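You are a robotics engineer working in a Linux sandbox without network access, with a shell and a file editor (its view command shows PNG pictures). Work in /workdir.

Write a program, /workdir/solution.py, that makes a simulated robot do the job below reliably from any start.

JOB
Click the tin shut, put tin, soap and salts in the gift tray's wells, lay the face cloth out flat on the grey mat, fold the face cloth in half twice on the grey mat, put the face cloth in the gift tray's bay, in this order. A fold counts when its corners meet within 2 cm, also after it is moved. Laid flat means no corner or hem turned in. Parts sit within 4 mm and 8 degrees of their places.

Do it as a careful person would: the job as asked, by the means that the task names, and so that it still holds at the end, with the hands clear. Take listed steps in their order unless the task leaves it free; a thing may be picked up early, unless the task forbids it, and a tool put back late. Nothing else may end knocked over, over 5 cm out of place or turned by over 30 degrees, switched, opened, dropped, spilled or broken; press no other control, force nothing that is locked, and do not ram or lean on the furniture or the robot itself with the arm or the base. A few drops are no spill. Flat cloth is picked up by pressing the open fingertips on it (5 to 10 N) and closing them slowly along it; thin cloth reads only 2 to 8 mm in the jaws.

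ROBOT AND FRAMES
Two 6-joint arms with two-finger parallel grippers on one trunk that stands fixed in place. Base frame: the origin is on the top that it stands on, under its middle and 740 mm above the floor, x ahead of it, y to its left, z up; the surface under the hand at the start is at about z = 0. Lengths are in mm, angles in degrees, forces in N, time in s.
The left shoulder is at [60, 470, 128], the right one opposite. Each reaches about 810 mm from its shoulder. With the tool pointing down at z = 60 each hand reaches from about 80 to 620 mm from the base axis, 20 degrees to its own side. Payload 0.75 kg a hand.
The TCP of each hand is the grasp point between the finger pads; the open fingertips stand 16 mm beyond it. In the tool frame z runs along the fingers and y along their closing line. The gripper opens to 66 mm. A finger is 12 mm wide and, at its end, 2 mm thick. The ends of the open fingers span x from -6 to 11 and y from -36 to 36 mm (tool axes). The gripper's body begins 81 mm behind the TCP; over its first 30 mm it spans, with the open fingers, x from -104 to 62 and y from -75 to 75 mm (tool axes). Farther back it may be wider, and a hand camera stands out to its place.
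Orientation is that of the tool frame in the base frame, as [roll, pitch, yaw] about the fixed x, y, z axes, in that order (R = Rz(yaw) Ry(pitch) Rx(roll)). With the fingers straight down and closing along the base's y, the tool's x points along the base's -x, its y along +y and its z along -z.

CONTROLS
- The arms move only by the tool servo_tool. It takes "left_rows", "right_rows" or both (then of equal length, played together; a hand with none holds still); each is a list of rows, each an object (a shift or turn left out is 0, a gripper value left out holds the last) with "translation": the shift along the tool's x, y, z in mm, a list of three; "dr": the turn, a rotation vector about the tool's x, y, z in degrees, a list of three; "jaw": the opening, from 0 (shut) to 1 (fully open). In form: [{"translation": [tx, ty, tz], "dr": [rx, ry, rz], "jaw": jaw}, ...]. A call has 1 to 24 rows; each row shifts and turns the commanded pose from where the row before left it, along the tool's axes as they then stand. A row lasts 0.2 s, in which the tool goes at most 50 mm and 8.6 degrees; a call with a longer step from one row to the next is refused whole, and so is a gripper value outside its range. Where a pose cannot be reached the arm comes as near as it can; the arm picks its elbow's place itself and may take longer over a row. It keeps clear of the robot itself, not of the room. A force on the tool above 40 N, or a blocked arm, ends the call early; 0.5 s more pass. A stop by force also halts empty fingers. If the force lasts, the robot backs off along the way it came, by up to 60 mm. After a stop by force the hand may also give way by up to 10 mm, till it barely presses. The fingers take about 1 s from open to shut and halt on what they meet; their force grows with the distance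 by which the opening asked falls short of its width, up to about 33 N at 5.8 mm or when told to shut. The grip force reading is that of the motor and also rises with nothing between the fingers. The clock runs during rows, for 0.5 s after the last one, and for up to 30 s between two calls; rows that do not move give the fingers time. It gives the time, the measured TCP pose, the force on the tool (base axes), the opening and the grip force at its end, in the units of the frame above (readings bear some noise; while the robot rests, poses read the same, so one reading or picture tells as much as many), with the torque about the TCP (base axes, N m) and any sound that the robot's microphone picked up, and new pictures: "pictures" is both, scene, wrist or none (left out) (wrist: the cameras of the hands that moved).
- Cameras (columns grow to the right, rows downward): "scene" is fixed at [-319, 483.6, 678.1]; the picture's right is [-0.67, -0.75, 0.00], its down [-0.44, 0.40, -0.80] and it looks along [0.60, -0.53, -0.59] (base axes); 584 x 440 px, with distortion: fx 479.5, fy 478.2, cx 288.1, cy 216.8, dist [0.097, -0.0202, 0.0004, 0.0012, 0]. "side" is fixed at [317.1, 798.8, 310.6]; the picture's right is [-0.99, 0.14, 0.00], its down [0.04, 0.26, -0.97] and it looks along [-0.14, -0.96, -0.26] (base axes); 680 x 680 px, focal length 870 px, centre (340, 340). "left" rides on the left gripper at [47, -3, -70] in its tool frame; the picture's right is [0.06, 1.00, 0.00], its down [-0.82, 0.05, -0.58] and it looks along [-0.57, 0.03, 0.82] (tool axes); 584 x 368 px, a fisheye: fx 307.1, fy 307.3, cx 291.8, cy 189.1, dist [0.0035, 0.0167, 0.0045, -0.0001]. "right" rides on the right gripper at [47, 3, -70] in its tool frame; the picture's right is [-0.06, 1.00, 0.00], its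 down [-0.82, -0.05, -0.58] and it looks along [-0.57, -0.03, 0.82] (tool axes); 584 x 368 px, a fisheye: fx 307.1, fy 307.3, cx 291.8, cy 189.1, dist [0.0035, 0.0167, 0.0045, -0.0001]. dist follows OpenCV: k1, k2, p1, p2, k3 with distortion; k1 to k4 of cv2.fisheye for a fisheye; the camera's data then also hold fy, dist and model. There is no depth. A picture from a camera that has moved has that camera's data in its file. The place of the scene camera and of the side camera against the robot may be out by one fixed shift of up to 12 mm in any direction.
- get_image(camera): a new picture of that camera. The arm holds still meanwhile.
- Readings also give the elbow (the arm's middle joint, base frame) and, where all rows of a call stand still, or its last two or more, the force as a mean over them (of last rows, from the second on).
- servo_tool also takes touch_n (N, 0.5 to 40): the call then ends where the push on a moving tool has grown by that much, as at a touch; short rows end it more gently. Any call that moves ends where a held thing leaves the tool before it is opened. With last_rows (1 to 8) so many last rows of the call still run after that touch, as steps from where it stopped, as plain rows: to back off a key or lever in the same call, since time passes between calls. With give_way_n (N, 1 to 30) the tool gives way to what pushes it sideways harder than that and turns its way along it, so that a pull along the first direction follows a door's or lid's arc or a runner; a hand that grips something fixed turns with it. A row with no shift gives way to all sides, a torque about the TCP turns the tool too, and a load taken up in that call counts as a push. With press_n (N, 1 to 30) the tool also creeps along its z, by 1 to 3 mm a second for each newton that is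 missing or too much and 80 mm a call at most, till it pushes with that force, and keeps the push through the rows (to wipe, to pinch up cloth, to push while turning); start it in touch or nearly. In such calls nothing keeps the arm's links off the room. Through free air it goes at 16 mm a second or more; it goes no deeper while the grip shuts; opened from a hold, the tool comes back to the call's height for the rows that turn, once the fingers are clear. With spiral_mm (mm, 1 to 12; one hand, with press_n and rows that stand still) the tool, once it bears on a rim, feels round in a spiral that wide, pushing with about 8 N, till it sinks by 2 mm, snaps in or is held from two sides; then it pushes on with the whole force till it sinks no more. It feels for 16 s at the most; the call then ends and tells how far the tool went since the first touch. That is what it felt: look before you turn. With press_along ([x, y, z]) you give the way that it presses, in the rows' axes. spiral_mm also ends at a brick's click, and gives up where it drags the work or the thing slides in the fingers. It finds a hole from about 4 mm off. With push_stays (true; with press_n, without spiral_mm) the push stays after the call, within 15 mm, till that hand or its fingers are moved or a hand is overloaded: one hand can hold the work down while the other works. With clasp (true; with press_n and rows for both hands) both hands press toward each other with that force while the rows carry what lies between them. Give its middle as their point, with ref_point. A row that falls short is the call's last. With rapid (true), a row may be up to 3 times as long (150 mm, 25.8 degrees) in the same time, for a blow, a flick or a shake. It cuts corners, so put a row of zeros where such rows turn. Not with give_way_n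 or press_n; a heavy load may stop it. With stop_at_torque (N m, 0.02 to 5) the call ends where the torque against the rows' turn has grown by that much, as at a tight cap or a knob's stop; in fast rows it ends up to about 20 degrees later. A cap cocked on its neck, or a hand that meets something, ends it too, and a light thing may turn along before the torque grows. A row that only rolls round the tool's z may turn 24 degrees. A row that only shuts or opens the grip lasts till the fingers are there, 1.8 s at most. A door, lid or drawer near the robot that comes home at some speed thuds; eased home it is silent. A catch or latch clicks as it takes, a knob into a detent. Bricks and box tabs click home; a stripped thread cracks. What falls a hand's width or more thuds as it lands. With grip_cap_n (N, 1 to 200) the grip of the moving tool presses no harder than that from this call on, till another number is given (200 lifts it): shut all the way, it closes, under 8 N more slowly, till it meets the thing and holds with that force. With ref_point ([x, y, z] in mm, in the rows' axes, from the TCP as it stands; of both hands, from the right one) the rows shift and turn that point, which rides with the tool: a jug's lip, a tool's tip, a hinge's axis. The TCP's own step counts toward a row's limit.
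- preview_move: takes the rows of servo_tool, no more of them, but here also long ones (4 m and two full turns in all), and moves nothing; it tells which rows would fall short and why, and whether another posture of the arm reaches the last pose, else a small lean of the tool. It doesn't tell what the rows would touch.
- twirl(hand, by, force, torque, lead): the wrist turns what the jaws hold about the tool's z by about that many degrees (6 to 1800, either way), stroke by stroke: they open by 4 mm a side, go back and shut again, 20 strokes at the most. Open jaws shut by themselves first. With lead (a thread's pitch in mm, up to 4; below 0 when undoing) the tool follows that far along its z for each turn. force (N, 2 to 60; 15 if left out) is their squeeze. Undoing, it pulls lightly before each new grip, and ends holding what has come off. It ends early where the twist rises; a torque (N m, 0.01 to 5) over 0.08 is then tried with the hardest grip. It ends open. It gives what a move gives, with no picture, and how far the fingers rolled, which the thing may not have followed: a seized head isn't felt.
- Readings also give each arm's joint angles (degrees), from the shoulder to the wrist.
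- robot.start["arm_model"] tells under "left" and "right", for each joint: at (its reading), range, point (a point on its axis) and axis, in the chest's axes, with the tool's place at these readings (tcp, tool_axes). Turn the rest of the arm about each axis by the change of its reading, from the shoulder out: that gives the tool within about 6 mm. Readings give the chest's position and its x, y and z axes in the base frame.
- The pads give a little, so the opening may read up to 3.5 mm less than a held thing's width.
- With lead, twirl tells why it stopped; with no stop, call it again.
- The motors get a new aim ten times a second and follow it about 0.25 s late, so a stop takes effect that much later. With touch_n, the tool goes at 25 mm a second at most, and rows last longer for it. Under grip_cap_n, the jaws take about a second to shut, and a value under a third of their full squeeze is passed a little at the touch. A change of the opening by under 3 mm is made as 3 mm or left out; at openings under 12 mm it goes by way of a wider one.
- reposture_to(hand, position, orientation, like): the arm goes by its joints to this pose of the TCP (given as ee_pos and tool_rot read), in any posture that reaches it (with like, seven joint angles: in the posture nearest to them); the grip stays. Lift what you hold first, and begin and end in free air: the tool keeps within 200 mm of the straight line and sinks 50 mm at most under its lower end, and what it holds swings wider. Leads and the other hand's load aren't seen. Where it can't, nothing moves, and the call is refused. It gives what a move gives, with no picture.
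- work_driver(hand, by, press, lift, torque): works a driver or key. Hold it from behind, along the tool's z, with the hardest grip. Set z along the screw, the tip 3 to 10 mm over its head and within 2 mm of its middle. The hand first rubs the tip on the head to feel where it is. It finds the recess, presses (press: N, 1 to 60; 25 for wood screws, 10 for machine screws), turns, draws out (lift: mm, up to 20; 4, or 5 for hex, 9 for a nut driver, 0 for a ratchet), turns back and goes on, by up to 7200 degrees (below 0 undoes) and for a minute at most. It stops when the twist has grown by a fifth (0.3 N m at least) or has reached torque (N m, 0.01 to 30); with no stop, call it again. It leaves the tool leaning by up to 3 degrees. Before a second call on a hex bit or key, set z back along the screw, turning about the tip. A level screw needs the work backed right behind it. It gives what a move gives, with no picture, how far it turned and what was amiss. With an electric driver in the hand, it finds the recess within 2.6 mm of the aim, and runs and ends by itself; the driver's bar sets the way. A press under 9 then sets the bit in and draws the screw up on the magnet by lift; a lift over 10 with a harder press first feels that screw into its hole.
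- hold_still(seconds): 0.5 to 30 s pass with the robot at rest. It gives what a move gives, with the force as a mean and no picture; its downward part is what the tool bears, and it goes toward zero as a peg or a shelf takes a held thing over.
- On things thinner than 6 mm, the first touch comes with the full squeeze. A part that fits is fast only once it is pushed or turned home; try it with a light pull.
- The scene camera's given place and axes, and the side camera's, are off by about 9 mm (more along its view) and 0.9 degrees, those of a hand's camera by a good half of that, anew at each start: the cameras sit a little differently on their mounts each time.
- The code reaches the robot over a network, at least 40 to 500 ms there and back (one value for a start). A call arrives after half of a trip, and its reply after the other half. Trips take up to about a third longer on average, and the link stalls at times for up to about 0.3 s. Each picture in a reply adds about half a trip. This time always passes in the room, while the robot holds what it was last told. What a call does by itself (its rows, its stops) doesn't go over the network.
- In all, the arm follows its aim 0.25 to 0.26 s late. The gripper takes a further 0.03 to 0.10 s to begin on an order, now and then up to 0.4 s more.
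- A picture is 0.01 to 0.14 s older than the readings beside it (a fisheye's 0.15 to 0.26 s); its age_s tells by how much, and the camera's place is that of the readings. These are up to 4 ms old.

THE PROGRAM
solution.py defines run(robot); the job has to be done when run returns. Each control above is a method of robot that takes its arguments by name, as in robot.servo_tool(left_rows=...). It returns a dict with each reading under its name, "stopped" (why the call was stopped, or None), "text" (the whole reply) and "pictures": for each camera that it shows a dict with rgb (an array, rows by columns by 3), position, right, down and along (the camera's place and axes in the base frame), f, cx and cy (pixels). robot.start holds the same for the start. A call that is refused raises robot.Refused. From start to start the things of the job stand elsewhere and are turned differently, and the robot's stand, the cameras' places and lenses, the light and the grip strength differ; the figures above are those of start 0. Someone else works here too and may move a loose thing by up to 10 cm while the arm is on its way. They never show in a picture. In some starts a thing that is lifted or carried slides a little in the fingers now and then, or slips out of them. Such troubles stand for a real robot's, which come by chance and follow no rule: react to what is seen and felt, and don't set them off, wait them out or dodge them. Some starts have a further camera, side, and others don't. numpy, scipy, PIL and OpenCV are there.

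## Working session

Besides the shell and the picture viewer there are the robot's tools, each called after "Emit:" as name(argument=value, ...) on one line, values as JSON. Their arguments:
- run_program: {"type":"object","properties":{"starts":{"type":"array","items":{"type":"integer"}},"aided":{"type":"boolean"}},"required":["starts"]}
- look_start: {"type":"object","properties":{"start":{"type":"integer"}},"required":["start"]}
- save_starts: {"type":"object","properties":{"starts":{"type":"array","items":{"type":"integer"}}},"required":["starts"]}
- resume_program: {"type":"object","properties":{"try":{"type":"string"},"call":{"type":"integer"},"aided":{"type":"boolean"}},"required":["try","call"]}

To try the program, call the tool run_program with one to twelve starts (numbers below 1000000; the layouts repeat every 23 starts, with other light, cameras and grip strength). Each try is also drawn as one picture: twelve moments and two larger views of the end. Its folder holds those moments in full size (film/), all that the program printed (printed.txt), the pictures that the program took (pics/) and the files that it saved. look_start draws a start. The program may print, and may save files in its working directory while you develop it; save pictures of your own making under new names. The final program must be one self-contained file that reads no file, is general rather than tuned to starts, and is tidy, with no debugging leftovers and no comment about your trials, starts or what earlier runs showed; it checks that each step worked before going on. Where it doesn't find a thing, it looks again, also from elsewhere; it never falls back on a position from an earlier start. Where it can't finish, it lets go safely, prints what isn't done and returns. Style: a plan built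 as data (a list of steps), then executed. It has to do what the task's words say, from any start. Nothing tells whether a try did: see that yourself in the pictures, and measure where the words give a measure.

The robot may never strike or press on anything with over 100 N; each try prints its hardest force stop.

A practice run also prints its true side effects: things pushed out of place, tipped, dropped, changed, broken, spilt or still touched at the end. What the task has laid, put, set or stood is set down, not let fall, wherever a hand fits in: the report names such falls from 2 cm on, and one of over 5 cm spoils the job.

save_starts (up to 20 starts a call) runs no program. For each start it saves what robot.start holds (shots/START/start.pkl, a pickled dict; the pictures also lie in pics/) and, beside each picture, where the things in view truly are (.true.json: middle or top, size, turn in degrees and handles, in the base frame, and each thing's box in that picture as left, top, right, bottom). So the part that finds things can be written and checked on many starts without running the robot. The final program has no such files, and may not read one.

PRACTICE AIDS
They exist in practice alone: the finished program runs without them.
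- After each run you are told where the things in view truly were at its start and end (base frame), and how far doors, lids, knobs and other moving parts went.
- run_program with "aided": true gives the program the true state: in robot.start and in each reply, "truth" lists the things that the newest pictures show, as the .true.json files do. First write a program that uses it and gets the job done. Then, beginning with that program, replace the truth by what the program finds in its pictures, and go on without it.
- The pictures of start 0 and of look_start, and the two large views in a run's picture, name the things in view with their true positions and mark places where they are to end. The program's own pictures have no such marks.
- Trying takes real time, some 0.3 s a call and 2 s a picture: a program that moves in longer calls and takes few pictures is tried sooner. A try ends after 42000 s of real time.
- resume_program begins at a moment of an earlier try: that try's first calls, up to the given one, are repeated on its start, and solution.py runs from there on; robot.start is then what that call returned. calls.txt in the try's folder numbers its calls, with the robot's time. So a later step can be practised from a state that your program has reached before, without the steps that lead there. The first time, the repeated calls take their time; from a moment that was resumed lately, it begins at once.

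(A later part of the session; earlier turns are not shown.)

```bash
cd /workdir && cat src/h_hands.py
```

```text
# ---------------------------------------------------------------- cloth moves

class Hem:
    """One hand's part in a fold. It takes the hem `inset` from a corner, one finger beyond the hem, and turns it
    over till that corner lies `bias` off the lying one. Both come with their neighbours along their hems."""

    DEPTH, GAP, DRAG, RISE, LEAN, OPEN = 46.0, 60.0, 25.0, 85.0, 45, 40.0
    FLAP, EDGE, SKIM = {1: (0.2, 53.0), 2: (0.15, 41.0)}, {1: 3.0, 2: 15.0}, 3.0

    def __init__(self, arm, corners, lying, inset, layers, bias=(0.0, 0.0), twist=0.0, length=CLOTH_SIDE):
        self.arm, self.inset, self.layers, self.bias, self.length = arm, inset, layers, bias, length
        self.corner, self.along = corners[0], unit(corners[1] - corners[0])
        self.lying, self.lying_along = lying[0], unit(lying[1] - lying[0])
        self.side = np.sign(across(self.along) @ (self.lying - self.corner))
        self.way = across(self.along) * self.side
        self.twist = twist + wrap(bearing(self.lying_along) - bearing(self.along))
        self.tilt = self.end_tilt = self.lean = 0.0
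        self.taut = None

    def upright(self):
        point = self.corner + self.along * self.inset + self.way * (self.DEPTH - self.GAP / 2)
        yaw = bearing(self.along if self.layers == 1 else -self.along)
        return stance(point, 0, self.arm.facing(point, yaw), self.along * self.tilt)

    def grip(self, height=0.0):
        """The pose for the pinch, leaning so that one finger meets the cloth as the other meets the mat."""
        back = -self.along * height * math.tan(math.radians(self.tilt))
        return swung(shifted(self.upright(), back, height), self.way * (2 + 2.5 * self.layers))

    def drawn(self, draw):
        return shifted(self.upright(), -self.way * draw, LAYER * self.layers + 6)

    def follow(self, corner):
        """Take the lying corner where it is seen. A strip that one hand draws has swung about that hand."""
        if self.layers > 1:
            swing = (self.lying - corner) @ self.along / ((corner - self.taut[:2]) @ self.way)
            self.twist += self.side * math.degrees(swing)
        self.lying = corner

    def end(self):
        """Where to let go. The flap in the jaws grows with what the taut cloth lacks of its length."""
        flap = np.polyval(self.FLAP[self.layers], self.length - (self.lying - self.taut[:2]) @ self.way)
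        along = heading(bearing(self.along) + self.twist)
        point = self.lying + self.bias + along * self.inset - across(along) * self.side * flap
        height = LAYER * (self.layers + 1) + self.OPEN / 2 * math.sin(math.radians(self.lean))
        return stance(point, height, self.taut[3] + self.twist, along * self.end_tilt)

    def arc(self, tenths):
        """Poses along the way over. At the top the fingers keep out of the camera's line to the lying corner;
        then they come to lean so that the flap falls forward."""
        end, aside = self.end(), -self.along * (4 + self.end_tilt / 2) * (self.layers > 1)
        return [swung(self.taut + (end - self.taut) * (1 - math.cos(angle)) / 2
                      + np.r_[0, 0, self.RISE, 0, aside] * math.sin(angle),
                      -self.way * self.lean * np.clip(angle - math.pi / 2, 0, 1))
                for angle in np.multiply(tenths, math.pi / 10)]

    def release(self):
        """The poses by which the open fingers draw out from under the flap."""
        end = self.arc([10])[0]
        out = end - np.r_[50 * tool_frame(end)[:3, 2], 0, 0, 0]
        return [out, swung(shifted(out, up=30), self.way * self.lean)]

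    def wipe(self):
        """The poses by which shut fingertips sweep over the flap, just above it, to push out what stands in a ridge."""
        along, end = heading(bearing(self.along) + self.twist), self.end()
        point = self.lying + self.bias + along * 25
        return [np.r_[point - across(along) * self.side * back, 2 * LAYER * self.layers + up, end[3:]]
                for back, up in ((85, 35), (85, self.SKIM + 5), (80, self.SKIM), (10, self.SKIM), (10, 40))]

    def trial(self, changes):
        other = copy.copy(self)
        vars(other).update(changes)
        return other

    def first_poses(self, draw):
        return [shifted(self.drawn(draw), up=35), self.drawn(draw), self.grip(), self.grip(60)]

    def last_poses(self):
        return self.release() + self.arc((10, 9, 8, 6, 4, 2)) + self.wipe()[::3] * (self.layers > 1)

    def after(self, draw):
        """The hem as it should be after that draw."""
        return self.trial({"taut": self.drawn(draw), "lying": self.lying - self.way * (draw + self.DRAG)})


class Scoop:
    """A hand that leans low, slides one finger under the folded cloth's open corner along `way`, and lifts it."""

    LEAN, CARRYING_LEAN, GAP = 55.0, 13.0, 50.0
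    RUN_UP, DEEPEST, DEPTH = 15.0, 52.0, 36.0
    LIFTING = ((3, 60, 0.85), (0, 110, 0.55), (-20, 165, 0.25), (-60, 212, 0.0))

    def __init__(self, arm, corner, way):
        self.arm, self.corner, self.way = arm, corner, way
        self.yaw = arm.facing(corner, bearing(way) - 90)

    def at(self, depth, height=0.0):
        """The pose that has the lower fingertip that far in from the corner and that high over the mat."""
        ahead, up = (self.GAP / 2 + 2) * heading(self.LEAN)
        return stance(self.corner + self.way * (depth + ahead), height + up, self.yaw, self.way * self.LEAN)

    def lift(self):
        """The poses by which the hand comes upright as the cloth leaves the mat."""
        return [stance(self.at(self.DEPTH + ahead), height, self.yaw,
                       self.way * np.interp(share, [0, 1], [self.CARRYING_LEAN, self.LEAN]))
                for ahead, height, share in self.LIFTING]

    def poses(self):
        return [self.at(-self.RUN_UP), self.at(-self.RUN_UP, 50), self.at(self.DEEPEST)]


class Hands:
    """The ways of looking at, sliding, pinching and laying cloth."""

    VIEWS = ((470, 150, -20), (520, -150, -20), (520, 90, -20), (540, -90, -20), (540, 0, -20))
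    LEAST_GAP = {1: 2.5, 2: 5.2, 4: 7.5}  # by the number of layers in the jaws
    STARTS = [{"tilt": tilt} for tilt in sorted(range(-36, 37, 4), key=abs)]
    ENDS = [{"lean": lean, "end_tilt": tilt}
            for lean in range(Hem.LEAN, -1, -5) for tilt in sorted(range(-24, 25, 4), key=abs)]

    def __init__(self, world):
        self.world, self.rig = world, world.rig
        self.left, self.right = world.arms

    def glance(self, arm, point, distance, twist, tilt, height):
        """The cloth in two pictures from one pose, the fingers open and shut, each filling in the other."""
        self.world.park(self.left if arm is self.right else self.right)
        camera = self.world.look(arm, point, distance, twist, tilt, 25)
        if camera is None:
            return None
        self.rig.stay([arm], 6, jaw=0, pictures="wrist")
        shut = self.world.camera(arm)
        darker = cv2.GaussianBlur(brightness(camera.rgb) - brightness(shut.rgb), (0, 0), 1.5) > 30
        hidden = ndimage.binary_dilation(ndimage.binary_opening(darker, iterations=2), iterations=4)
        shut.rgb = np.where(hidden[..., None], camera.rgb, shut.rgb)
        return ClothView(shut, height)

    def view(self, arm, point, height=CLOTH_HEIGHT, scale=1.0):
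        """The most complete view that can be had of the cloth near a point; None if it does not show."""
        best = None
        for distance, twist, tilt in self.VIEWS:
            view = self.glance(arm, point, distance * scale, twist, tilt, height)
            if view is None or view.area < 3000:
                if best is None and view is not None:
                    return None
                continue
            print("   view", view.middle, "area %.2f" % (view.area / CLOTH_SIDE ** 2), "open %.2f" % view.open.mean())  # DEBUG
            best = view if best is None or view.open.mean() > best.open.mean() else best
            if view.whole:
                break
            point = view.middle
        return best

    def fits(self, arm, pose, room=20):
        return self.world.headroom(pose) > 0.3 * room and self.world.can_stand(arm, pose, room)

    def leaned(self, arm, pose, axis=None, most=45):
        """The pose with the least added lean that suits the arm, along `axis` if given; None if there is none."""
        ways = [heading(arm.outward(pose) + more) for more in (0, 45, -45, 90, -90, 135, -135, 180)]
        for lean in range(0, most + 1, 3):
            for way in (ways if axis is None else [axis, -axis])[:None if lean else 1]:
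                candidate = pose + np.r_[0, 0, 0, 0, way * lean]
                if self.fits(arm, candidate):
                    return candidate
        return None

    def reach(self, arm, pose, axis=None):
        found = self.leaned(arm, pose, axis)
        if found is None:
            print("! unreachable", arm.side, pose)  # DEBUG
            raise Trouble("the face cloth is out of the " + arm.side + " hand's reach")
        return found

    def come_down(self, poses, gap, height):
        """Bring the fingertips from above to `height` over their poses."""
        if len(poses) == 1:
            self.world.park(self.left if self.right in poses else self.right)
        return all(self.world.travel(arm, self.reach(arm, shifted(pose, up=60)), jaw=gap, rest=0)
                   for arm, pose in sorted(poses.items(), key=lambda item: item[0] is self.left)) and all(
            self.rig.move({arm: [shifted(pose, up=up)] for arm, pose in poses.items()}, speed=70, rest=0)
            for up in (height + 8, height))

    def rise(self, arms):
        paths = {}
        for arm in arms:
            above = shifted(arm.goal, up=50)
            suited = self.leaned(arm, above) if self.fits(arm, arm.goal) else None
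            paths[arm] = [above if suited is None else suited]
        self.rig.move(paths, speed=120, rest=0)

    def slide(self, strokes, force=4.0, height=9):
        """Press shut fingertips on the cloth and draw it along; `strokes` gives each arm's line of points."""
        for apart in (8, 16, 24, 32):
            paths = {}
            for arm, points in strokes.items():
                side = 1 if arm is self.right else -1
                poses = [stance(point, 0, 90 * side, (-6, apart * side)) if len(strokes) > 1
                         else stance(point, 0, arm.outward(np.mean(points, 0))) for point in points]
                paths[arm] = np.array([self.reach(arm, pose) for pose in poses])
            if len(paths) == 1 or min(room_between(*poses) for poses in zip(*paths.values())) > 15:
                break
        else:
            raise Trouble("the hands have no room side by side")
        if self.come_down({arm: path[0] for arm, path in paths.items()}, 0, height):
            run = np.r_[0, np.cumsum(np.max([norm(np.diff(path[:, :2], axis=0)) for path in paths.values()], 0) + 1)]
            marks = np.r_[np.linspace(0, run[-1], int(np.clip(run[-1] / 18, 3, 16)) + 1)[1:], run[-1]]
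            self.rig.play({arm: [None] * 7 + [shifted(np.array([np.interp(mark, run, values) for values in path.T]),
                                                      up=height) for mark in marks]
                           for arm, path in paths.items()}, press_n=force)
        self.rise(strokes)

    def stroke(self, arm, lines, lean=0):
        """Pass shut fingertips along each line of points in space, without pressing."""
        for line in lines:
            way = unit(line[-1, :2] - line[0, :2])
            poses = [self.reach(arm, stance(point, point[2], arm.outward(line[0]), way * lean)) for point in line]
            self.world.travel(arm, shifted(poses[0], up=30), height=line[0, 2] + 30, jaw=0, rest=0)
            if self.rig.lower(arm, poses[0], (8, 0), rest=0):
                self.rig.go(arm, *poses[1:], speed=45)
            self.rise([arm])
            print("!  stroked", tell(self, getattr(self, "way", None)), trueC(self)[2, :2].round())  # DEBUG

    def pinch(self, grips, layers, height, force, gap):
        """Press the open fingertips down from `height` over their poses and close them slowly on all the layers."""
        down = np.mean([-tool_frame(pose)[2, :3] for pose in grips.values()], 0)
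        if all(self.rig.move({arm: [shifted(pose, up=up)] for arm, pose in grips.items()}, speed=70, rest=0)
               for up in (height + 9, height)):
            for still in (7, 3, 3):
                gaps = {arm: min(arm.gap, gap) * np.r_[np.ones(still), 2 / 3, 1 / 3, 0] for arm in grips}
                if self.rig.stay(grips, still + 4, jaw=gaps, press_n=force, press_along=unit(down).tolist()):
                    break
        if not self.holds(grips, layers):
            raise Trouble("the face cloth was not caught in all its layers")

    def scoop_up(self, scoop):
        """Feel for the mat, skim along it under all four layers and shut the jaws; else draw out again. The finger
        goes slowly, and too far at first: on its way back the lowest layer sheds the slack that it was pushed into."""
        rig, arm, start = self.rig, scoop.arm, scoop.at(-scoop.RUN_UP)
        self.world.travel(arm, shifted(start, up=50), height=150, jaw=scoop.GAP, rest=0)
        C0 = trueC(self)  # DEBUG
        if rig.lower(arm, start, (12, 3), rest=0):
            rig.stay([arm], 5, press_n=2, press_along=(-tool_frame(start)[2, :3]).tolist())
            skim = arm.pose()[2] - start[2] + 0.5
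            if all(rig.go(arm, scoop.at(depth, skim), speed=10) for depth in (scoop.DEEPEST, scoop.DEPTH)):
                print("!  under %.1f" % skim, ((arm.pose() - arm.goal)[:2] @ np.array([scoop.way, across(scoop.way)]).T).round(), ((C0[:, :2] - scoop.corner) @ np.array([scoop.way, across(scoop.way)]).T).round().T.tolist())  # DEBUG
                rig.stay([arm], 4, jaw=0)
        k = (carry(arm.true_tool(), TIP) - trueC(self)) @ arm.true_tool()[:3, 2]; e = k + C0[:, :2] @ scoop.way - np.array([3, 2, 1, 0]) * 3.66  # DEBUG
        print("!  took", arm.gap, k.round(), "LOSS", (e[:3].mean() - e).round())  # DEBUG
        if not self.holds([arm], 4):
            rig.stay([arm], 4, jaw=scoop.GAP)
            rig.go(arm, shifted(start, up=6), shifted(start, up=90), speed=40)
            raise Trouble("the face cloth was not caught in all its layers")

    def holds(self, arms, layers=1):
        return all(self.LEAST_GAP[layers] < arm.gap < 30 and arm.grip > 2 for arm in arms)

    def carry(self, paths, speed, **options):
        arrived = self.rig.move(paths, speed=speed, **options)
        if not self.holds(paths):
            raise Trouble("the face cloth slipped from the fingers")
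        if not arrived:
            raise Trouble("the hand was held up on its way with the face cloth")

    def suit(self, hems, options, poses):
        """Give each hem one of the earliest options whose poses suit its arm and keep the hands apart."""
        fitting = []
        for hem in hems:
            trials = ((rank, option, poses(hem.trial(option))) for rank, option in enumerate(options))
            suited = (trial for trial in trials if all(self.fits(hem.arm, pose) for pose in trial[2]))
            fitting.append(list(islice(suited, 6)))
        for choice in sorted(product(*fitting), key=lambda choice: sum(rank ** 2 for rank, _, _ in choice)):
            if len(hems) == 1 or min(map(room_between, choice[0][2], choice[1][2])) > 35:
                for hem, (_, option, _) in zip(hems, choice):
                    vars(hem).update(option)
                return True
        return False

    def lay_out_moves(self, hems, draw):
        """Tilt the hands as little, and lean them at the end as far, as may be; the draw, cut short if need be."""
        for draw in np.r_[np.arange(draw, 10, -12), 10]:
            if (self.suit(hems, self.STARTS, lambda hem: hem.first_poses(draw))
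                    and self.suit(hems, self.ENDS, lambda hem: hem.after(draw).last_poses())):
                return draw
        raise Trouble("there is no room to fold the face cloth")

    def close_view(self, arm, height):
        """The cloth in the newest picture, from close by; what is dark beyond and between the fingertips is shadow."""
        camera = self.world.camera(arm)
        tips = camera.pixels(carry(arm.true_tool(), TIP + np.outer([-1, 1], [0, arm.gap / 2, 0])))
        rows, columns = np.indices(camera.rgb.shape[:2])
        between = np.abs(columns - tips[:, 0].mean()) < np.ptp(tips[:, 0]) / 2 - 15
        return ClothView(camera, height, between | (rows < tips[:, 1].min() - 20))

    def sight_corner(self, hem, corner, legs):
        found = self.close_view(hem.arm, Hem.EDGE[hem.layers]).corner_near(corner, legs)
        print("!  corner", None if found is None else (found - corner).round(1))  # DEBUG
        return found

    def aim(self, hems):
        """From the top of the arc, see where the lying corners are; a cloth that has swung round lands askew."""
        seen = [self.sight_corner(hem, hem.lying, (hem.lying_along * 90, -hem.way * 70)) for hem in hems]
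        if all(corner is not None for corner in seen):
            swing = (seen[0] - hems[0].lying - seen[-1] + hems[-1].lying) @ hems[0].way
            for hem in hems:
                hem.bias = hem.bias - hems[0].along * 0.36 * np.clip(swing, -14, 14)
        for hem, corner in zip(hems, seen):
            if corner is not None:
                hem.follow(corner)
        if not all(self.fits(hem.arm, pose, 8) for hem in hems for pose in hem.last_poses()):
            self.suit(hems, self.ENDS, Hem.last_poses)
            print("!  resuit", [(h.lean, h.end_tilt) for h in hems])  # DEBUG

    def turn_over(self, hems, draw):
        """Pinch the hems, draw the cloth taut, carry them over onto the lying corners and let the flaps fall."""
        rig, arms, layers = self.rig, [hem.arm for hem in hems], hems[0].layers
        draw = self.lay_out_moves(hems, draw)
        print("!  plan", round(draw), [(h.tilt, h.lean, h.end_tilt) for h in hems], uv(self, hems[0].way, hems[0].lying))  # DEBUG
        if self.left not in arms:
            self.world.park(self.left)
        for hem in hems[::-1]:
            self.world.travel(hem.arm, hem.grip(60), jaw=Hem.GAP, rest=0)
        rig.move({hem.arm: [hem.grip(45)] for hem in hems}, speed=70, rest=2, pictures="wrist")
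        for hem in hems:
            hem.corner = self.sight_corner(hem, hem.corner, (hem.along * 90, hem.way * 60))
            if hem.corner is None:
                raise Trouble("the face cloth is not where it was")
        if not all(self.fits(hem.arm, hem.grip(), 8) for hem in hems):
            self.suit(hems, self.STARTS, lambda hem: hem.first_poses(draw))
            print("!  retilt", [hem.tilt for hem in hems])  # DEBUG
        self.pinch({hem.arm: hem.grip() for hem in hems}, layers, LAYER * layers + 3, 6, Hem.GAP)
        print("!  took", [arm.gap for arm in arms], [(hem.arm.pose() - hem.grip())[:3].round() for hem in hems], uv(self, hems[0].way, hems[0].lying))  # DEBUG
        closer = (hems[-1].grip() - hems[0].grip() - arms[-1].pose() + arms[0].pose())[:2] @ hems[0].along
        for hem in hems:
            hem.inset += closer / 2
        self.carry({hem.arm: [hem.drawn(3), hem.drawn(draw)] for hem in hems}, 70)
        for hem in hems:
            hem.taut = np.r_[hem.arm.pose()[:3], hem.arm.goal[3:]]
            hem.lying = hem.lying - hem.way * (draw + Hem.DRAG)
        print("!  taut", [hem.taut[:3].round(1) for hem in hems], uv(self, hems[0].way, hems[0].lying))  # DEBUG
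        self.carry({hem.arm: hem.arc(range(1, 6)) for hem in hems}, 90, rest=2, pictures="wrist")
        self.aim(hems)
        print("!  apex", ["%.1f" % (hem.length - (hem.lying - hem.taut[:2]) @ hem.way) for hem in hems], uv(self, hems[0].way, hems[0].lying))  # DEBUG
        self.carry({hem.arm: hem.arc(range(6, 10)) for hem in hems}, 80, rest=0)
        self.carry({hem.arm: hem.arc([10]) for hem in hems}, 60)
        print("!  down", [(arm.pose() - arm.goal)[:3].round() for arm in arms], uv(self, hems[0].way, hems[0].lying))  # DEBUG
        rig.stay(arms, 3, jaw=Hem.OPEN)
        print("!  open", uv(self, hems[0].way, hems[0].lying))  # DEBUG
        rig.move({hem.arm: hem.release() for hem in hems}, speed=70, rest=2, pictures="wrist")
        print("!  done", uv(self, hems[0].way, hems[0].lying), tell(self, hems[0].way))  # DEBUG

    def wipe(self, hem):
        poses = hem.wipe()
        self.rig.go(hem.arm, *poses[:2], speed=80, jaw=0)
        self.rig.go(hem.arm, *poses[2:4], speed=50)
        self.rig.go(hem.arm, poses[4], speed=80, rest=4, jaw=FULL_GAP, pictures="wrist")
        print("!  wiped", uv(self, hem.way, hem.lying), tell(self, hem.way))  # DEBUG
```

```bash
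cd /workdir && cat src/d_world.py src/e_cloth_view.py
```

```text
# ---------------------------------------------------------------- looking and calibrating

HAND_POINTS = np.array([[x, y, z] for x, y, z in (
    (3, -36, 12), (3, 36, 12), (3, -50, -45), (3, 50, -45), (25, -75, -85), (25, 75, -85), (-25, -75, -85),
    (-25, 75, -85), (62, 0, -85), (-104, -25, -95), (-104, 25, -95), (-104, 0, -140), (0, 0, -140), (0, 0, -200))])


def room_for_hand(pose, bases):
    """How far a hand at this pose stays from the mast and the arms' bases."""
    points = carry(tool_frame(pose), HAND_POINTS)
    mast = norm(points[:, :2] + np.outer(np.maximum(points[:, 2] - 80, 0), [0.3, 0]))
    room = (mast - np.interp(points[:, 2], [60, 75, 95, 110], [50, 35, 35, 24])).min()
    for base in bases:
        room = min(room, (norm(points[:, :2] - base) - np.where(points[:, 2] < 25, 112, 78)).min())
    return room


def room_between(first, second):
    """How far two hands at these poses stay from each other."""
    way = unit(first[:2] - second[:2])
    near, far = (carry(tool_frame(pose), HAND_POINTS)[:, :2] @ way for pose in (second, first))
    return far.min() - near.max()


class Sighting:
    """A shape seen by a hand's camera, with the arm's readings at that moment."""

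    def __init__(self, arm, thing, fit, play):
        self.arm, self.thing, self.local = arm, thing, fit.local
        self.joints, self.read = arm.joints, arm.read
        spread = 0.36 * np.linalg.inv(fit.information + np.diag([1e-3] * 3 + [1e-2] * 3))
        spread += np.diag(np.repeat(play, 3) ** 2)
        self.whiten = np.linalg.cholesky(np.linalg.inv(spread)).T


class World:
    """Where tray and mat are, and the arms' calibration against them."""

    def __init__(self, rig):
        self.rig = rig
        self.arms = (rig.left, rig.right)
        self.places = {}
        self.sightings = []

    @property
    def tray(self):
        return self.places[TRAY]

    @property
    def mat(self):
        return self.places[MAT]

    def can_stand(self, arm, pose, room=15):
        return room_for_hand(pose, [other.base for other in self.arms]) > room and arm.reaches(pose)

    def headroom(self, pose):
        """How far the hand's body stays above the tray and the filled wells."""
        points = carry(inverse(self.tray) @ tool_frame(pose), HAND_POINTS[2:])
        tops = np.where(outside_box(points, (0, 0), TRAY_SIZE) < 12, TRAY_TOP, 0.0)
        tops[outside_box(points, (0, TIN_WELL[1]), (186, 60)) < 18] = 68
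        return (points[:, 2] - tops).min()

    def rest_pose(self, arm):
        """Out of the other arm's way, high over the table."""
        point = arm.base + [210, -0.1 * arm.base[1]]
        return stance(point, 220, arm.outward(point))

    def park(self, arm, **options):
        rest = self.rest_pose(arm)
        if norm(arm.goal[:3] - rest[:3]) > 5 and not self.travel(arm, rest, **options):
            free = stance(arm.goal[:2] + [60, 0], arm.goal[2] + 80, arm.goal[3])
            if not (self.rig.go(arm, free, speed=80) and self.travel(arm, rest, **options)):
                raise Trouble("the " + arm.side + " arm is held up")

    def within_reach(self, arm, pose):
        """The pose, drawn at its height toward the arm's rest as far as it must be."""
        way = (self.rest_pose(arm) - pose) * [1, 1, 0, 1, 1, 1]
        return next((pose + way * share for share in np.arange(0, 1, 0.04) if arm.reaches(pose + way * share)), pose)

    def travel(self, arm, pose, height=110, speed=220, **options):
        """Go to a pose by way of a safe height."""
        path = []
        if norm(pose[:2] - arm.goal[:2]) > 30:
            first, last = (shifted(end, up=max(height - end[2], 0)) for end in (arm.goal, pose))
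            count = math.ceil(max(norm((last - first)[:3]) / 88, norm((last - first)[3:]) / 21))
            shares = np.linspace(0, 1, count + 1)[int(arm.goal[2] >= height):count + int(pose[2] < height)]
            path = [self.within_reach(arm, first + (last - first) * share) for share in shares]
        return self.rig.go(arm, *path, pose, speed=speed, **options)

    def vantage(self, arm, target, distance, twist, tilt, aim):
        """A pose near the wished one whose camera sees `target` at the angle `aim` from the fingers' line."""
        wishes = sorted(((abs(more) / 30 + abs(lean) / 8 + (1 - near) * 14, more, lean, near)
                         for more in range(-150, 151, 30) for lean in (-16, -8, 0, 8, 16, 32, 48)
                         for near in (1.0, 0.9, 0.8)))
        for _, more, lean, near in wishes:
            yaw = arm.outward(target) + twist + more
            pose = stance((0, 0), 0, yaw, heading(yaw) * (tilt + lean))
            tool = tool_frame(pose)
            sight = tool[:3, :3] @ turn([0, -aim, 0])[:, 2]
            pose[:3] += raised(target, 0) - sight * distance * near - carry(tool, arm.mount[:3, 3])
            if pose[2] > 100 and abs(tilt + lean) < 40 and self.can_stand(arm, pose, 40):
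                return pose
        return None

    def camera(self, arm):
        """The arm's newest picture, placed by the calibration."""
        if arm.side not in self.rig.reply["pictures"]:
            self.rig.stay([arm], 2, pictures="wrist")
        camera = Camera(self.rig.reply["pictures"][arm.side])
        camera.place = arm.true_tool() @ arm.mount
        return camera

    def look(self, arm, target, distance, twist, tilt, aim=30):
        """A picture of the target by that arm's camera, or None if it cannot get there."""
        pose = self.vantage(arm, target, distance, twist, tilt, aim)
        if pose is None:
            return None
        other = self.arms[arm is self.arms[0]]
        if norm(other.goal[:2] - pose[:2]) < 330:
            self.park(other)
        self.travel(arm, pose, rest=2, jaw=FULL_GAP, pictures="wrist")
        return self.camera(arm)

    def clear_for(self, thing, camera):
        """The pixels in which nothing known hides the thing's edges."""
        clear = clear_mask(camera.rgb) & ~ndimage.binary_dilation(cloth_mask(camera.rgb), iterations=4)
        if thing is MAT and TRAY in self.places:
            clear &= ~box_mask(camera, self.tray, TRAY_SIZE, TRAY_TOP, 15)
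        return clear

    def level(self, place):
        return flat_frame(place[0, 3], place[1, 3], bearing(place[:, 0]))

    def discover(self, arm, thing, spots, part):
        """Search the table for a thing, from one spot after another."""
        for spot, twist in spots:
            for enough in (part, 0.7 * part):
                camera = self.look(arm, spot, 430, twist, -28)
                if camera is None:
                    break
                fit = thing.find(camera, self.clear_for(thing, camera))
                if thing.trusts(fit, enough):
                    self.places[thing] = self.level(camera.place @ fit.local)
                    self.note(arm, thing, fit)
                    return True
                if not thing.trusts(fit, 0.2):
                    break
                spot = (camera.place @ fit.local)[:2, 3]
        return False

    def note(self, arm, thing, fit):
        self.sightings.append(Sighting(arm, thing, fit, (0.1, 0.05) if thing is None else (0.7, 0.15)))
        self.adjust()

    def sight(self, arm, thing, camera):
        """Add the picture's view of a thing that is already known to the calibration."""
        clear = self.clear_for(thing, camera)
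        fit = max((thing.fit(camera, self.places[thing], reach, clear) for reach in (8, 24)),
                  key=lambda fit: fit.agreed)
        if thing.trusts(fit, 0.25) and norm((camera.place @ fit.local - self.places[thing])[:3, 3]) < 45:
            self.note(arm, thing, fit)
            return True
        return False

    def follow_tray(self, camera, hidden=False, search=False):
        """Update the tray's place from a picture; False if the picture does not bear it out."""
        clear = clear_mask(camera.rgb) & ~ndimage.binary_dilation(cloth_mask(camera.rgb) | hidden, iterations=4)
        fits = [TRAY.fit(camera, self.tray, reach, clear, True) for reach in (8, 24)]
        if search and max(fit.share for fit in fits) < 0.5:
            fits += [TRAY.fit(camera, place, 12, clear, True) for place in TRAY.search(camera, clear)]
        for fit in sorted(fits, key=lambda fit: -fit.agreed * fit.share):
            place = self.level(camera.place @ fit.local)
            moved = norm((place - self.tray)[:2, 3])
            share, agreed = (0.2, 14) if moved < 2 else (0.28, 20) if moved < 8 else (0.5, 70)
            print("   tray", fit.agreed, "%.2f" % fit.share, (inverse(self.tray) @ place)[:2, 3])  # DEBUG
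            if fit.share > share and fit.agreed > agreed:
                self.places[TRAY] = place
                return True
        return False

    def sight_fingers(self, arm, camera):
        """Tie the camera to the fingertips that it sees."""
        fit = finger_edges(arm.gap).fit(camera, camera.place @ inverse(arm.mount), 8, np.ones(camera.rgb.shape[:2]))
        if fit.share > 0.8:
            self.note(arm, None, fit)

    def adjust(self):
        """Fit joint offsets, camera mounts and the things' places to all sightings."""
        things = list(self.places)
        priors = np.tile([1.0, 0.7, 0.7, 2.5, 2.5, 2.5, 5, 5, 5, 0.5, 0.5, 0.5], 2)

        def unpack(values):
            arms = {arm: (part[:6], arm.given_mount @ nudge(part[6:]))
                    for arm, part in zip(self.arms, values[:24].reshape(2, 12))}
            places = {thing: self.places[thing] @ flat_frame(*part)
                      for thing, part in zip(things, values[24:].reshape(-1, 3))}
            return arms, places

        def misses(values):
            arms, places = unpack(values)
            rows = [values[:24] / priors]
            for seen in self.sightings:
                offsets, mount = arms[seen.arm]
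                expected = inverse(mount)
                if seen.thing is not None:
                    expected = expected @ inverse(seen.arm.correction(seen.joints, offsets) @ seen.read)
                    expected = expected @ places[seen.thing]
                miss = expected @ inverse(seen.local)
                rows.append(seen.whiten @ np.r_[miss[:3, 3], turn_of(miss[:3, :3])])
            return np.concatenate(rows)

        mounts = [inverse(arm.given_mount) @ arm.mount for arm in self.arms]
        values = [np.r_[arm.offsets, mount[:3, 3], turn_of(mount[:3, :3])] for arm, mount in zip(self.arms, mounts)]
        solved = least_squares(misses, np.concatenate(values + [np.zeros(3 * len(things))]),
                               loss="soft_l1", f_scale=2.0, max_nfev=12, ftol=1e-3)
        arms, self.places = unpack(solved.x)
        for arm, (offsets, mount) in arms.items():
            before = arm.pose()
            arm.offsets, arm.mount = offsets, mount
            arm.goal = arm.goal + arm.pose() - before
        print("   adjust", len(self.sightings), "chi %.2f" % np.abs(solved.fun).mean(), np.abs(solved.fun).max().round(1), solved.x[:24], self.tray[:2, 3])  # DEBUG

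    def survey(self):
        """Find tray and mat, and calibrate each arm on several views of them."""
        left, right = self.arms
        for arm in self.arms:
            self.rig.unlock(arm, self.rest_pose(arm))
        self.rig.move({arm: [self.rest_pose(arm)] for arm in self.arms}, speed=220, jaw=FULL_GAP)
        if not self.discover(left, TRAY, [((260, 170), 90), ((260, 20), 150), ((200, 280), -150), ((400, 170), 150),
                                          ((150, 120), 150)], 0.45):
            raise Trouble("the gift tray was not found")
        for distance, twist, tilt in ((350, 150, -25), (260, 60, -5), (240, -30, 0), (330, -130, -15)):
            camera = self.look(left, self.tray[:2, 3], distance, twist, tilt)
            if camera is not None and self.sight(left, TRAY, camera) and tilt >= -5:
                camera.place = left.true_tool() @ left.mount
                self.sight_fingers(left, camera)
        if not self.discover(right, MAT, [((190, -170), -150), ((190, -170), 150), ((300, -250), -150),
                                          ((250, -50), -150), ((250, -350), 150)], 0.5):
            raise Trouble("the grey mat was not found")
        between = (self.tray[:2, 3] + self.mat[:2, 3]) / 2
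        for arm, target, distance, twist, tilt in (
                (right, self.mat[:2, 3], 370, -60, -20), (right, between, 350, 0, 10),
                (right, self.mat[:2, 3], 400, 60, -20), (right, self.mat[:2, 3], 310, 150, -5),
                (left, between, 380, -150, -35), (left, self.mat[:2, 3], 370, 0, 12)):
            camera = self.look(arm, target, distance, twist, tilt)
            for thing in (MAT, TRAY) if camera is not None else ():
                self.sight(arm, thing, camera)
                camera.place = arm.true_tool() @ arm.mount
            if camera is not None and arm is right and tilt >= -5:
                self.sight_fingers(arm, camera)


# ---------------------------------------------------------------- the cloth in pictures

CLOTH_SIDE, CLOTH_HEIGHT, LAYER = 280.0, 3.0, 6.0


def fit_line(points):
    """A point on the best line, its direction (first point to last) and the points' scatter."""
    middle = points.mean(0)
    _, spread, axes = np.linalg.svd(points - middle, full_matrices=False)
    return middle, axes[0] * np.sign(axes[0] @ (points[-1] - points[0])), spread[1] / math.sqrt(len(points))


def meeting(point_a, way_a, point_b, way_b):
    return point_a + way_a * ((point_b - point_a) @ across(way_b)) / (way_a @ across(way_b) + 1e-9)


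class Corner:
    """A corner of the cloth's outline; `flaw` is small for a true corner that lies flat."""

    def __init__(self, point, inward, angle, flaw):
        self.point, self.inward, self.angle, self.flaw = point, inward, angle, flaw

    def inside(self, depth):
        return self.point + depth * heading(self.inward)


def outside_polygon(points, polygon):
    """How far each point lies outside a polygon; below 0 inside it."""
    polygon = np.asarray(polygon, np.float32)
    return np.array([-cv2.pointPolygonTest(polygon, (float(x), float(y)), True) for x, y in points])


class Sheet:
    """The four-sided figure that fits an outline where it is `shown`. Its corners: far right, far left, near left,
    near right."""

    def __init__(self, outline, shown=slice(None)):
        corners = cv2.boxPoints(cv2.minAreaRect(outline.astype(np.float32))).astype(float)
        corners = np.array(sorted(corners, key=lambda corner: (bearing(corner - corners.mean(0)) + 90) % 360))
        for reach in (16, 6, 4):
            lines = [self.edge(outline[shown], a, b, reach) for a, b in zip(corners, np.roll(corners, -1, 0))]
            corners = np.array([meeting(*lines[k - 1], *lines[k]) for k in range(4)])
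        self.corners, self.middle = corners, corners.mean(0)
        self.sides = norm(np.roll(corners, -1, 0) - corners)
        self.ahead = unit(corners[0] + corners[1] - corners[2] - corners[3])
        self.size = np.array([self.sides[1::2].mean(), self.sides[::2].mean()])
        self.misfit = max(np.abs(outside_polygon(outline[shown], corners)).max(initial=0),
                          outside_polygon(corners, outline).max() - 2)

    @staticmethod
    def edge(outline, start, end, reach):
        way = unit(end - start)
        share = (outline - start) @ way / norm(end - start)
        near = (np.abs((outline - start) @ across(way)) < reach) & (np.abs(share - 0.5) < 0.44)
        return fit_line(outline[near][np.argsort(share[near])])[:2] if near.sum() > 12 else (start, way)

    def corner(self, index):
        return Corner(self.corners[index], bearing(self.middle - self.corners[index]), 90.0, 0.0)

    def from_open_corner(self, offsets):
        """Points at these distances ahead and to the right of the near left corner."""
        return self.corners[2] + np.asarray(offsets) @ unit(self.corners[[1, 3]] - self.corners[2])


class ClothView:
    """The cloth's outline on the table, anticlockwise in steps of 2 mm, from one picture."""

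    STEP = 2.0

    def __init__(self, camera, z=CLOTH_HEIGHT, surely=False):
        self.camera, self.clear = camera, clear_mask(camera.rgb, 3, surely)
        self.outline, self.open = np.zeros((0, 2)), np.zeros(0, bool)
        red, green, blue = np.moveaxis(cv2.GaussianBlur(camera.rgb, (0, 0), 0.8).astype(int), -1, 0)
        pink, glare = cloth_mask(camera.rgb), (red > 240) & (blue > 185) & (green - blue < 24)
        labels, _ = ndimage.label(pink | glare)
        patches = []
        for label in np.flatnonzero(np.bincount(labels[pink], minlength=1) > 300):
            pixels = np.argwhere(pink & (labels == label))[:, ::-1]
            middle = camera.on_plane(pixels.mean(0), z)
            if -120 < middle[0] < 620 and abs(middle[1]) < 750:
                patches.append((labels == label) & hull_mask(pixels, pink.shape))
        self.mask = ndimage.binary_fill_holes(max(patches, key=np.sum)) if patches else None
        if patches:
            self.trace(z)

    def trace(self, z):
        fine = cv2.resize(cv2.GaussianBlur(self.mask.astype(np.float32), (0, 0), 0.6), None, fx=3, fy=3)
        contours, _ = cv2.findContours((fine > 0.5).astype(np.uint8), cv2.RETR_EXTERNAL, cv2.CHAIN_APPROX_NONE)
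        pixels = ndimage.gaussian_filter1d((max(contours, key=len)[:, 0] - 1) / 3, 2, axis=0, mode="wrap")
        points = self.camera.on_plane(pixels, z)[:, :2]
        free = sample(self.clear.astype(np.uint8), pixels, 0) > 0
        if cv2.contourArea(points.astype(np.float32), True) < 0:
            points, free = points[::-1], free[::-1]
        along = np.r_[0, np.cumsum(np.minimum(norm(np.diff(points, axis=0)), 10))]
        marks = np.arange(0, along[-1], self.STEP)
        self.outline = np.stack([np.interp(marks, along, values) for values in points.T], -1)
        self.open = np.interp(marks, along, free) > 0.99

    @property
    def whole(self):
        return len(self.open) > 0 and self.open.mean() > 0.99

    @property
    def sheet(self):
        return Sheet(self.outline, ndimage.minimum_filter1d(self.open, 11, mode="wrap"))

    @property
    def area(self):
        return cv2.contourArea(self.outline.astype(np.float32)) if len(self.outline) else 0.0

    @property
    def middle(self):
        moments = cv2.moments(self.outline.astype(np.float32))
        return np.array([moments["m10"], moments["m01"]]) / moments["m00"]

    def front(self, way, depth):
        """The point `depth` inside the outline, straight that way from its middle."""
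        ray = self.middle + np.outer(np.arange(0, 260, 2.0), way)
        return ray[max(np.flatnonzero(outside_polygon(ray, self.outline) < -depth), default=0)]

    def corner_near(self, corner, legs, reach=45.0):
        """The corner expected near that point, whose two edges run about along `legs`; None if it does not show."""
        if not len(self.outline):
            return None
        normals = across(unit(np.roll(self.outline, -2, 0) - np.roll(self.outline, 2, 0)))
        ways = unit(legs)
        edges = [self.outline[self.open & (normals @ other > 0.85)] for other in ways[::-1]]
        shifts = np.arange(-reach, reach + 1, 3.0)
        best = (0.0, None)
        for angle in range(-16, 17, 2):
            axes = ways @ turn([0, 0, angle])[:2, :2].T
            votes = []
            for edge, order, length in zip(edges, (1, -1), norm(legs)):
                along, off = ((edge - corner) @ np.linalg.inv(axes[::order])).T
                within = (along > shifts[:, None] + 12) & (along < shifts[:, None] + length)
                votes.append(within @ np.exp(-((off[:, None] - shifts) / 3) ** 2))
            score = votes[0] * votes[1].T
            if score.max() > best[0]:
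                best = (score.max(), corner + shifts[list(np.unravel_index(score.argmax(), score.shape))] @ axes, axes)
        if best[0] < 40:
            return None
        _, corner, axes = best
        lines = []
        for edge, way, length in zip(edges, axes, norm(legs)):
            along = (edge - corner) @ way
            near = (np.abs((edge - corner) @ across(way)) < 4) & (along > 0) & (along < length)
            points = edge[near][np.argsort(along[near])]
            lines.append(fit_line(points)[:2] if np.ptp(along[near]) > 35 else (points.mean(0), way))
        return meeting(*lines[0], *lines[1])

    def dog_eared(self):
        """Whether a corner is rolled back over the twice-folded cloth: its edges cast lines of shadow on the top."""
        spots = self.sheet.from_open_corner(np.mgrid[25:121, 35:126].T)
        pixels = self.camera.pixels(raised(spots.reshape(-1, 2), 5 * LAYER))
        shade, clear = (sample(image.astype(np.float32), pixels).reshape(spots.shape[:2])
                        for image in (self.camera.rgb[..., 1], self.clear))
        shade = ndimage.gaussian_filter(np.log(shade + 10), 1.5)
        lines = (ndimage.grey_closing(shade, 17) - shade) * (ndimage.minimum_filter(clear, 9) > 0.99)
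        print("!  lines %.3f" % np.percentile(lines[8:-8, 8:-8], 98))  # DEBUG
        return np.percentile(lines[8:-8, 8:-8], 98) > 0.2

    def full_square(self):
        """The corners of the square that the cloth would cover if it lay open."""
        best = (-1.0, None)
        for angle in range(90):
            axes = np.array([heading(angle), heading(angle + 90)])
            local = self.outline @ axes.T
            ends = np.array([np.percentile(local, 2, 0) + CLOTH_SIDE / 2, np.percentile(local, 98, 0) - CLOTH_SIDE / 2])
            for x, y in np.ndindex(2, 2):
                centre = np.array([ends[x, 0], ends[y, 1]])
                score = np.exp(-(outside_box(local, centre, (CLOTH_SIDE, CLOTH_SIDE)) / 4) ** 2).sum()
                if score > best[0]:
                    best = (score, box_corners(centre, (CLOTH_SIDE, CLOTH_SIDE)) @ axes)
        return best[1]

    def corners(self, leg=34):
        """The outline's sharp corners, the best first."""
        count, far, near = len(self.outline), round(leg / self.STEP), 3
        if count < 4 * far:
            return []
        before, after = (unit(np.roll(self.outline, shift, 0) - self.outline) for shift in (7, -7))
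        bend = np.where((across(after) * before).sum(1) > 0, (before * after).sum(1), -1)
        found = []
        for index in np.flatnonzero((bend > -0.62) & (bend == ndimage.maximum_filter1d(bend, 13, mode="wrap"))):
            legs = [(index + way * np.arange(near, far + 1)) % count for way in (-1, 1)]
            if not self.open[(index + np.arange(-10, 11)) % count].all():
                continue
            legs = [leg[np.logical_and.accumulate(self.open[leg])] for leg in legs]
            (point_a, way_a, scatter_a), (point_b, way_b, scatter_b) = (fit_line(self.outline[leg]) for leg in legs)
            point = meeting(point_a, way_a, point_b, way_b)
            angle = math.degrees(math.acos(np.clip(way_a @ way_b, -1, 1)))
            flaw = abs(angle - 90) / 10 + scatter_a + scatter_b + norm(self.outline - point).min() / 2
            found.append(Corner(point, bearing(way_a + way_b), angle, flaw))
        return sorted(found, key=lambda corner: corner.flaw)
```

```bash
cd /workdir && cat src/g_packer.py | sed -n 1,140p; cat dev/pbuild.sh; cat dev/final.sh; cat dev/ed.py
```

```text
# ---------------------------------------------------------------- handling tin, lid, soap and salts

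class Hold:
    """A part in the jaws: its frame in the tool's, and how the camera saw it when it was taken."""

    def __init__(self, part, local, seen):
        self.part, self.local, self.seen = part, local, seen

    def pose(self, foot, yaw):
        """The hand's pose that has the part's foot at this point."""
        pose = stance(foot, foot[2], yaw)
        pose[:3] += foot - (tool_frame(pose) @ self.local)[:3, 3]
        return pose


class Packer:
    """The left hand's work with the small parts."""

    VIEWS = ((270, 60, -5), (270, -60, -5), (330, 150, -15), (330, -130, -15), (400, 0, -25), (400, 120, -30))

    def __init__(self, world):
        self.world, self.rig, self.arm = world, world.rig, world.rig.left
        self.places = {}
        self.seated = set()
        self.tray_seen, self.tray_home = False, None

    # ------------------------------------------------------------ seeing

    def ground(self, point):
        """The height of what a part would stand on at a point; None far from the tray."""
        local = carry(inverse(self.world.tray), raised(point, 0))
        if outside_box(local, (0, 0), TRAY_SIZE) > 0:
            return 0.0 if norm(local) < 350 and norm(point[:2]) > 65 else None
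        return BAY_FLOOR if outside_box(local, BAY_CENTRE, BAY_SIZE) < 0 else TRAY_TOP

    def well(self, part):
        centre, depth = WELLS[part]
        return self.world.tray @ flat_frame(*centre, 0, TRAY_TOP - depth)

    def picture(self, hold=None, search=False):
        """The newest picture; the tray's place is brought up to date from it."""
        camera = self.world.camera(self.arm)
        places = dict(self.places)
        if hold:
            places[hold.part] = self.arm.true_tool() @ hold.local
        hidden = sum(cover(camera, carry(place, part.bulk)) for part, place in places.items()) > 0
        self.tray_seen = self.world.follow_tray(camera, hidden, search)
        self.places.update({part: self.well(part) for part in self.seated})
        return camera

    def spot(self, part, camera, hold=None, least=0.55):
        """Update a part's place from a picture if it shows better than `least`; its score then, else 0."""
        view = PartView(part, camera)
        if hold:
            view.clear &= ~ndimage.binary_dilation(hold.part.colour(camera.rgb) > 0.3, iterations=3)
        place, score = view.near(self.places[part]) if part in self.places else (None, 0.0)
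        if score < 0.8:
            elsewhere = view.search(self.ground)
            place, score = elsewhere if elsewhere[1] > score + 0.12 else (place, score)
        print("   spot", part.name, "%.2f" % score, None if place is None else carry(inverse(self.world.tray), place[:3, 3]))  # DEBUG
        if score <= least:
            return 0.0
        self.places[part] = place
        return score

    def find(self, *parts):
        """Look over the tray, from further places if need be, till all these parts have shown well."""
        scores = dict.fromkeys(parts, 0.55)
        for distance, twist, tilt in self.VIEWS:
            if self.world.look(self.arm, carry(self.world.tray, raised(BAY_CENTRE, 0)), distance, twist, tilt):
                camera = self.picture(search=True)
                for part in {*self.places, *parts} - self.seated if self.tray_seen else ():
                    least = scores.get(part, 0.8)
                    scores[part] = self.spot(part, camera, least=min(least, 0.85)) or least
                if min(scores.values()) >= 0.8:
                    return
        missing = [part.name for part in parts if scores[part] == 0.55]
        if missing:
            raise Trouble(" and ".join(missing) + " could not be found")

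    def in_jaws(self, part, local):
        """Where the newest picture shows the held part in the tool's frame, or None."""
        camera = Camera(self.rig.reply["pictures"][self.arm.side])
        camera.place = self.arm.mount
        seen, score = PartView(part, camera).near(local, rises=True)
        print("   in jaws", "%.2f" % score, seen[:3, 3] - local[:3, 3], self.arm.gap)  # DEBUG
        return seen if score > 0.5 and self.grips(part) else None

    def grips(self, part):
        return self.arm.gap > part.width - 6

    # ------------------------------------------------------------ planning

    def finger_room(self, part, pose, opening):
        """How far the opened fingers stay from the other parts and from the tray's walls."""
        fingers = pose[:2] + np.outer([-1, 1], across(heading(pose[3]))) * (opening / 2 + 3)
        room = [norm(fingers - place[:2, 3]).min() - other.radius - 6 - 0.3 * (place[2, 3] + other.height - pose[2])
                for other, place in self.places.items()
                if other is not part and place[2, 3] + other.height > pose[2] - 3
                and norm(place[:2, 3] - pose[:2]) > 15]
        if pose[2] < TRAY_TOP + 1.5:
            local = carry(inverse(self.world.tray), raised(fingers, 0))
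            walls = np.maximum(-outside_box(local, BAY_CENTRE, BAY_SIZE), outside_box(local, (0, 0), TRAY_SIZE))
            room.append(walls.min() - 7)
        return min(room + [10.0])

    def best_stance(self, part, place, opening, goal=None):
        """The hand's pose for a part at `place` that also suits `goal`; a round part is not turned on the way."""
        goal = place if goal is None else goal
        spin = 0 if part.round else wrap(bearing(goal[:, 1]) - bearing(place[:, 1]), 180)
        over_walls = np.clip(TRAY_TOP + 2 - place[2, 3], part.grip_height, max(part.height - 8, part.grip_height))
        choices = []
        for more in range(0, 360, 15 if part.round else 180):
            yaw = self.arm.facing(place[:2, 3], bearing(place[:, 1]) + more)
            for height in {part.grip_height, over_walls}:
                first, last = (stance(spot[:2, 3], spot[2, 3] + height, yaw + turned)
                               for spot, turned in ((place, 0), (goal, spin)))
                room = min(self.finger_room(part, first, opening), self.finger_room(part, last, part.width + 12))
                choices.append((abs(yaw + spin / 2 - self.arm.outward(first)) / 60 + height / 4 - room, first, last))
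        for _, first, last in sorted(choices, key=lambda choice: choice[0]):
            if self.world.can_stand(self.arm, first, 20) and self.world.can_stand(self.arm, last, 20):
                return first
        if goal is place:
            raise Trouble(part.name + " is out of reach")
        return self.best_stance(part, place, opening)

    def route(self, hold, start, end):
        """A path of poses that keeps the held part and the fingers clear of the other parts."""
        foot = min((tool_frame(pose) @ hold.local)[2, 3] for pose in (start, end))
        tall = [(other, place) for other, place in self.places.items() if place[2, 3] + other.height > foot - 4]
        reach = max(hold.part.radius, hold.part.width / 2 + 12) + 5
        for side in sorted(range(-120, 121, 20), key=abs):
            middle = shifted((start + end) / 2, across(unit(end[:2] - start[:2])) * side)
            if self.world.can_stand(self.arm, middle) and all(
                    distance_to_leg(place[:2, 3], a[:2], b[:2]) > other.radius + reach
                    for other, place in tall for a, b in ((start, middle), (middle, end))):
                return [start, middle, end]
        rise = max([place[2, 3] + other.height + 8 - foot for other, place in tall] + [0])
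#!/bin/bash
# aided build that only listens to the truth (no extra calls): same timing as the final program
cd /workdir; : > tmp/count.txt; dev/build.sh dev/tell.py dev/passive.py dev/w.py dev/snap.py src/z_plan.py dev/e28.py "$@"
#!/bin/bash
# the self-contained program: no DEBUG lines, no wrapper
cd /workdir
cat src/[a-z]_*.py | grep -v '# DEBUG$' | sed 's/print("! /print("/' > solution.py
python3 -c "import ast;ast.parse(open('solution.py').read())" && wc -l solution.py && grep -n 'print(' solution.py
def sub(f,a,b):
    f='/workdir/src/'+f if '/' not in f else f
    import glob
    f=glob.glob(f+'*')[0]; s=open(f).read(); assert s.count(a)==1,(f,a,s.count(a)); open(f,'w').write(s.replace(a,b))
```

```bash
cd /workdir && cat dev/t127.py; cat dev/t48.py; grep -h "under\|took.*LOSS\|stack" runs/126*/printed.txt | cut -c1-220
```

```text
exec(open('/workdir/dev/t104.py').read().split('if __name__')[0])
def rows(runs,tags):
    R=[]
    for r in runs:
        for d in sorted(glob.glob('/workdir/runs/%03d_*'%r)):
            T=[l[1:].strip() for l in open(d+'/trace.txt') if l.startswith('!')]; v=[[four(l) for l in T if l.startswith(t) and four(l)] for t in tags]
            if all(v): R.append([vec(x[-1][1][:,:2]) for x in v])
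    return np.array(R)
if __name__=='__main__':
    runs=list(map(int,sys.argv[1].split(','))); new=list(map(int,sys.argv[2].split(',')))
    for r in runs: M=rows([r],['stroked'])[:,0]; print(r,len(M),M.mean(0),M.std(0))
    M=rows(runs,['stroked'])[:,0]; X=rows(new,['stroked','bay']); D=X[:,1]-X[:,0]; print('delta',D.mean(0),D.std(0))
    rng=np.random.default_rng(0); m=np.repeat(M,200,0)+rng.normal(0,1.1,(200*len(M),6)); b=m+D[rng.integers(len(D),size=len(m))]
    ev=lambda p,t,s:(lambda d:np.array([(mx(m+d)<=20).mean(),(mx(b+d)<=20).mean(),((mx(m+d)<=20)&(mx(b+d)<=20)).mean()]))(np.r_[p-.55*s,t,1.5*s,1.3*s,1.3*s,s])
    print('now',ev(0,0,0)*100)
    for r,k in sorted(((ev(*k)[2],k) for k in itertools.product((0,2,4,6,8),(-4,-2,0),(-1,0,.5,1,2))),reverse=True)[:10]: print('p t skew',k,ev(*k)*100)
    for k in ((2,0,0),(4,0,0),(4,-2,0),(2,-2,0),(0,0,1)): print(k,ev(*k)*100)
import sys,re,glob,numpy as np
np.set_printoptions(suppress=True,linewidth=200,precision=1)
def q(l): return np.array([[int(x) for x in m] for m in re.findall(r'(-?\d+),(-?\d+),(-?\d+)',l)[:4]],float)
def four(l):
    m=re.search(r'<4:(\d+) al\[(.*?)\] ac\[(.*?)\] z\[(.*?)\]',l)
    return None if not m else (int(m[1]),np.array([m[k].split() for k in(2,3,4)],float).T)
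f=lambda v:' '.join('%3.0f'%x for x in np.ravel(v))
def desc(Q): return '%s |%s |%s'%(f((Q[0]-Q[1])[:2]),f((Q[2]-Q[3])[:2]),f((Q[:2].mean(0)-Q[2:].mean(0))[:2]))
import os; TAGS=os.environ.get('T','bay').split(',')
print('start variant         | fold1 R(s,x) L(s,x) | max c0-c1 | c2-c3 | mov-lie  z0 || bay max ...'); R=[]
for run in sys.argv[1:]:
  for d in sorted(glob.glob('/workdir/runs/%03d_*'%int(run)),key=lambda d:int(d.split('start')[1])):
    T=[l[1:].strip() for l in open(d+'/trace.txt') if l.startswith('!')]; g=lambda t:[l for l in T if l.startswith(t)]
    row='%3s %-16s'%(d.split('start')[1],' '.join(g('V')[0].split()[2:]) if g('V') else '')
    D=[l for l in g('done') if not four(l)]
    if D: Q=q(D[-1]); a,b=Q[1]-Q[0],Q[2]-Q[3]; row+='|'+f([a[1],a[0],b[1],b[0]])
    else: row+='|'+' '*15
    for tag in (g('wiped') or g('done'),*(g(t) for t in TAGS)):
        if tag and four(tag[-1]): m,Q=four(tag[-1]); row+=' ||%3d: %s z%2d'%(m,desc(Q),Q[0,2])
    print(row,*g('trouble'),*g('could'))
```

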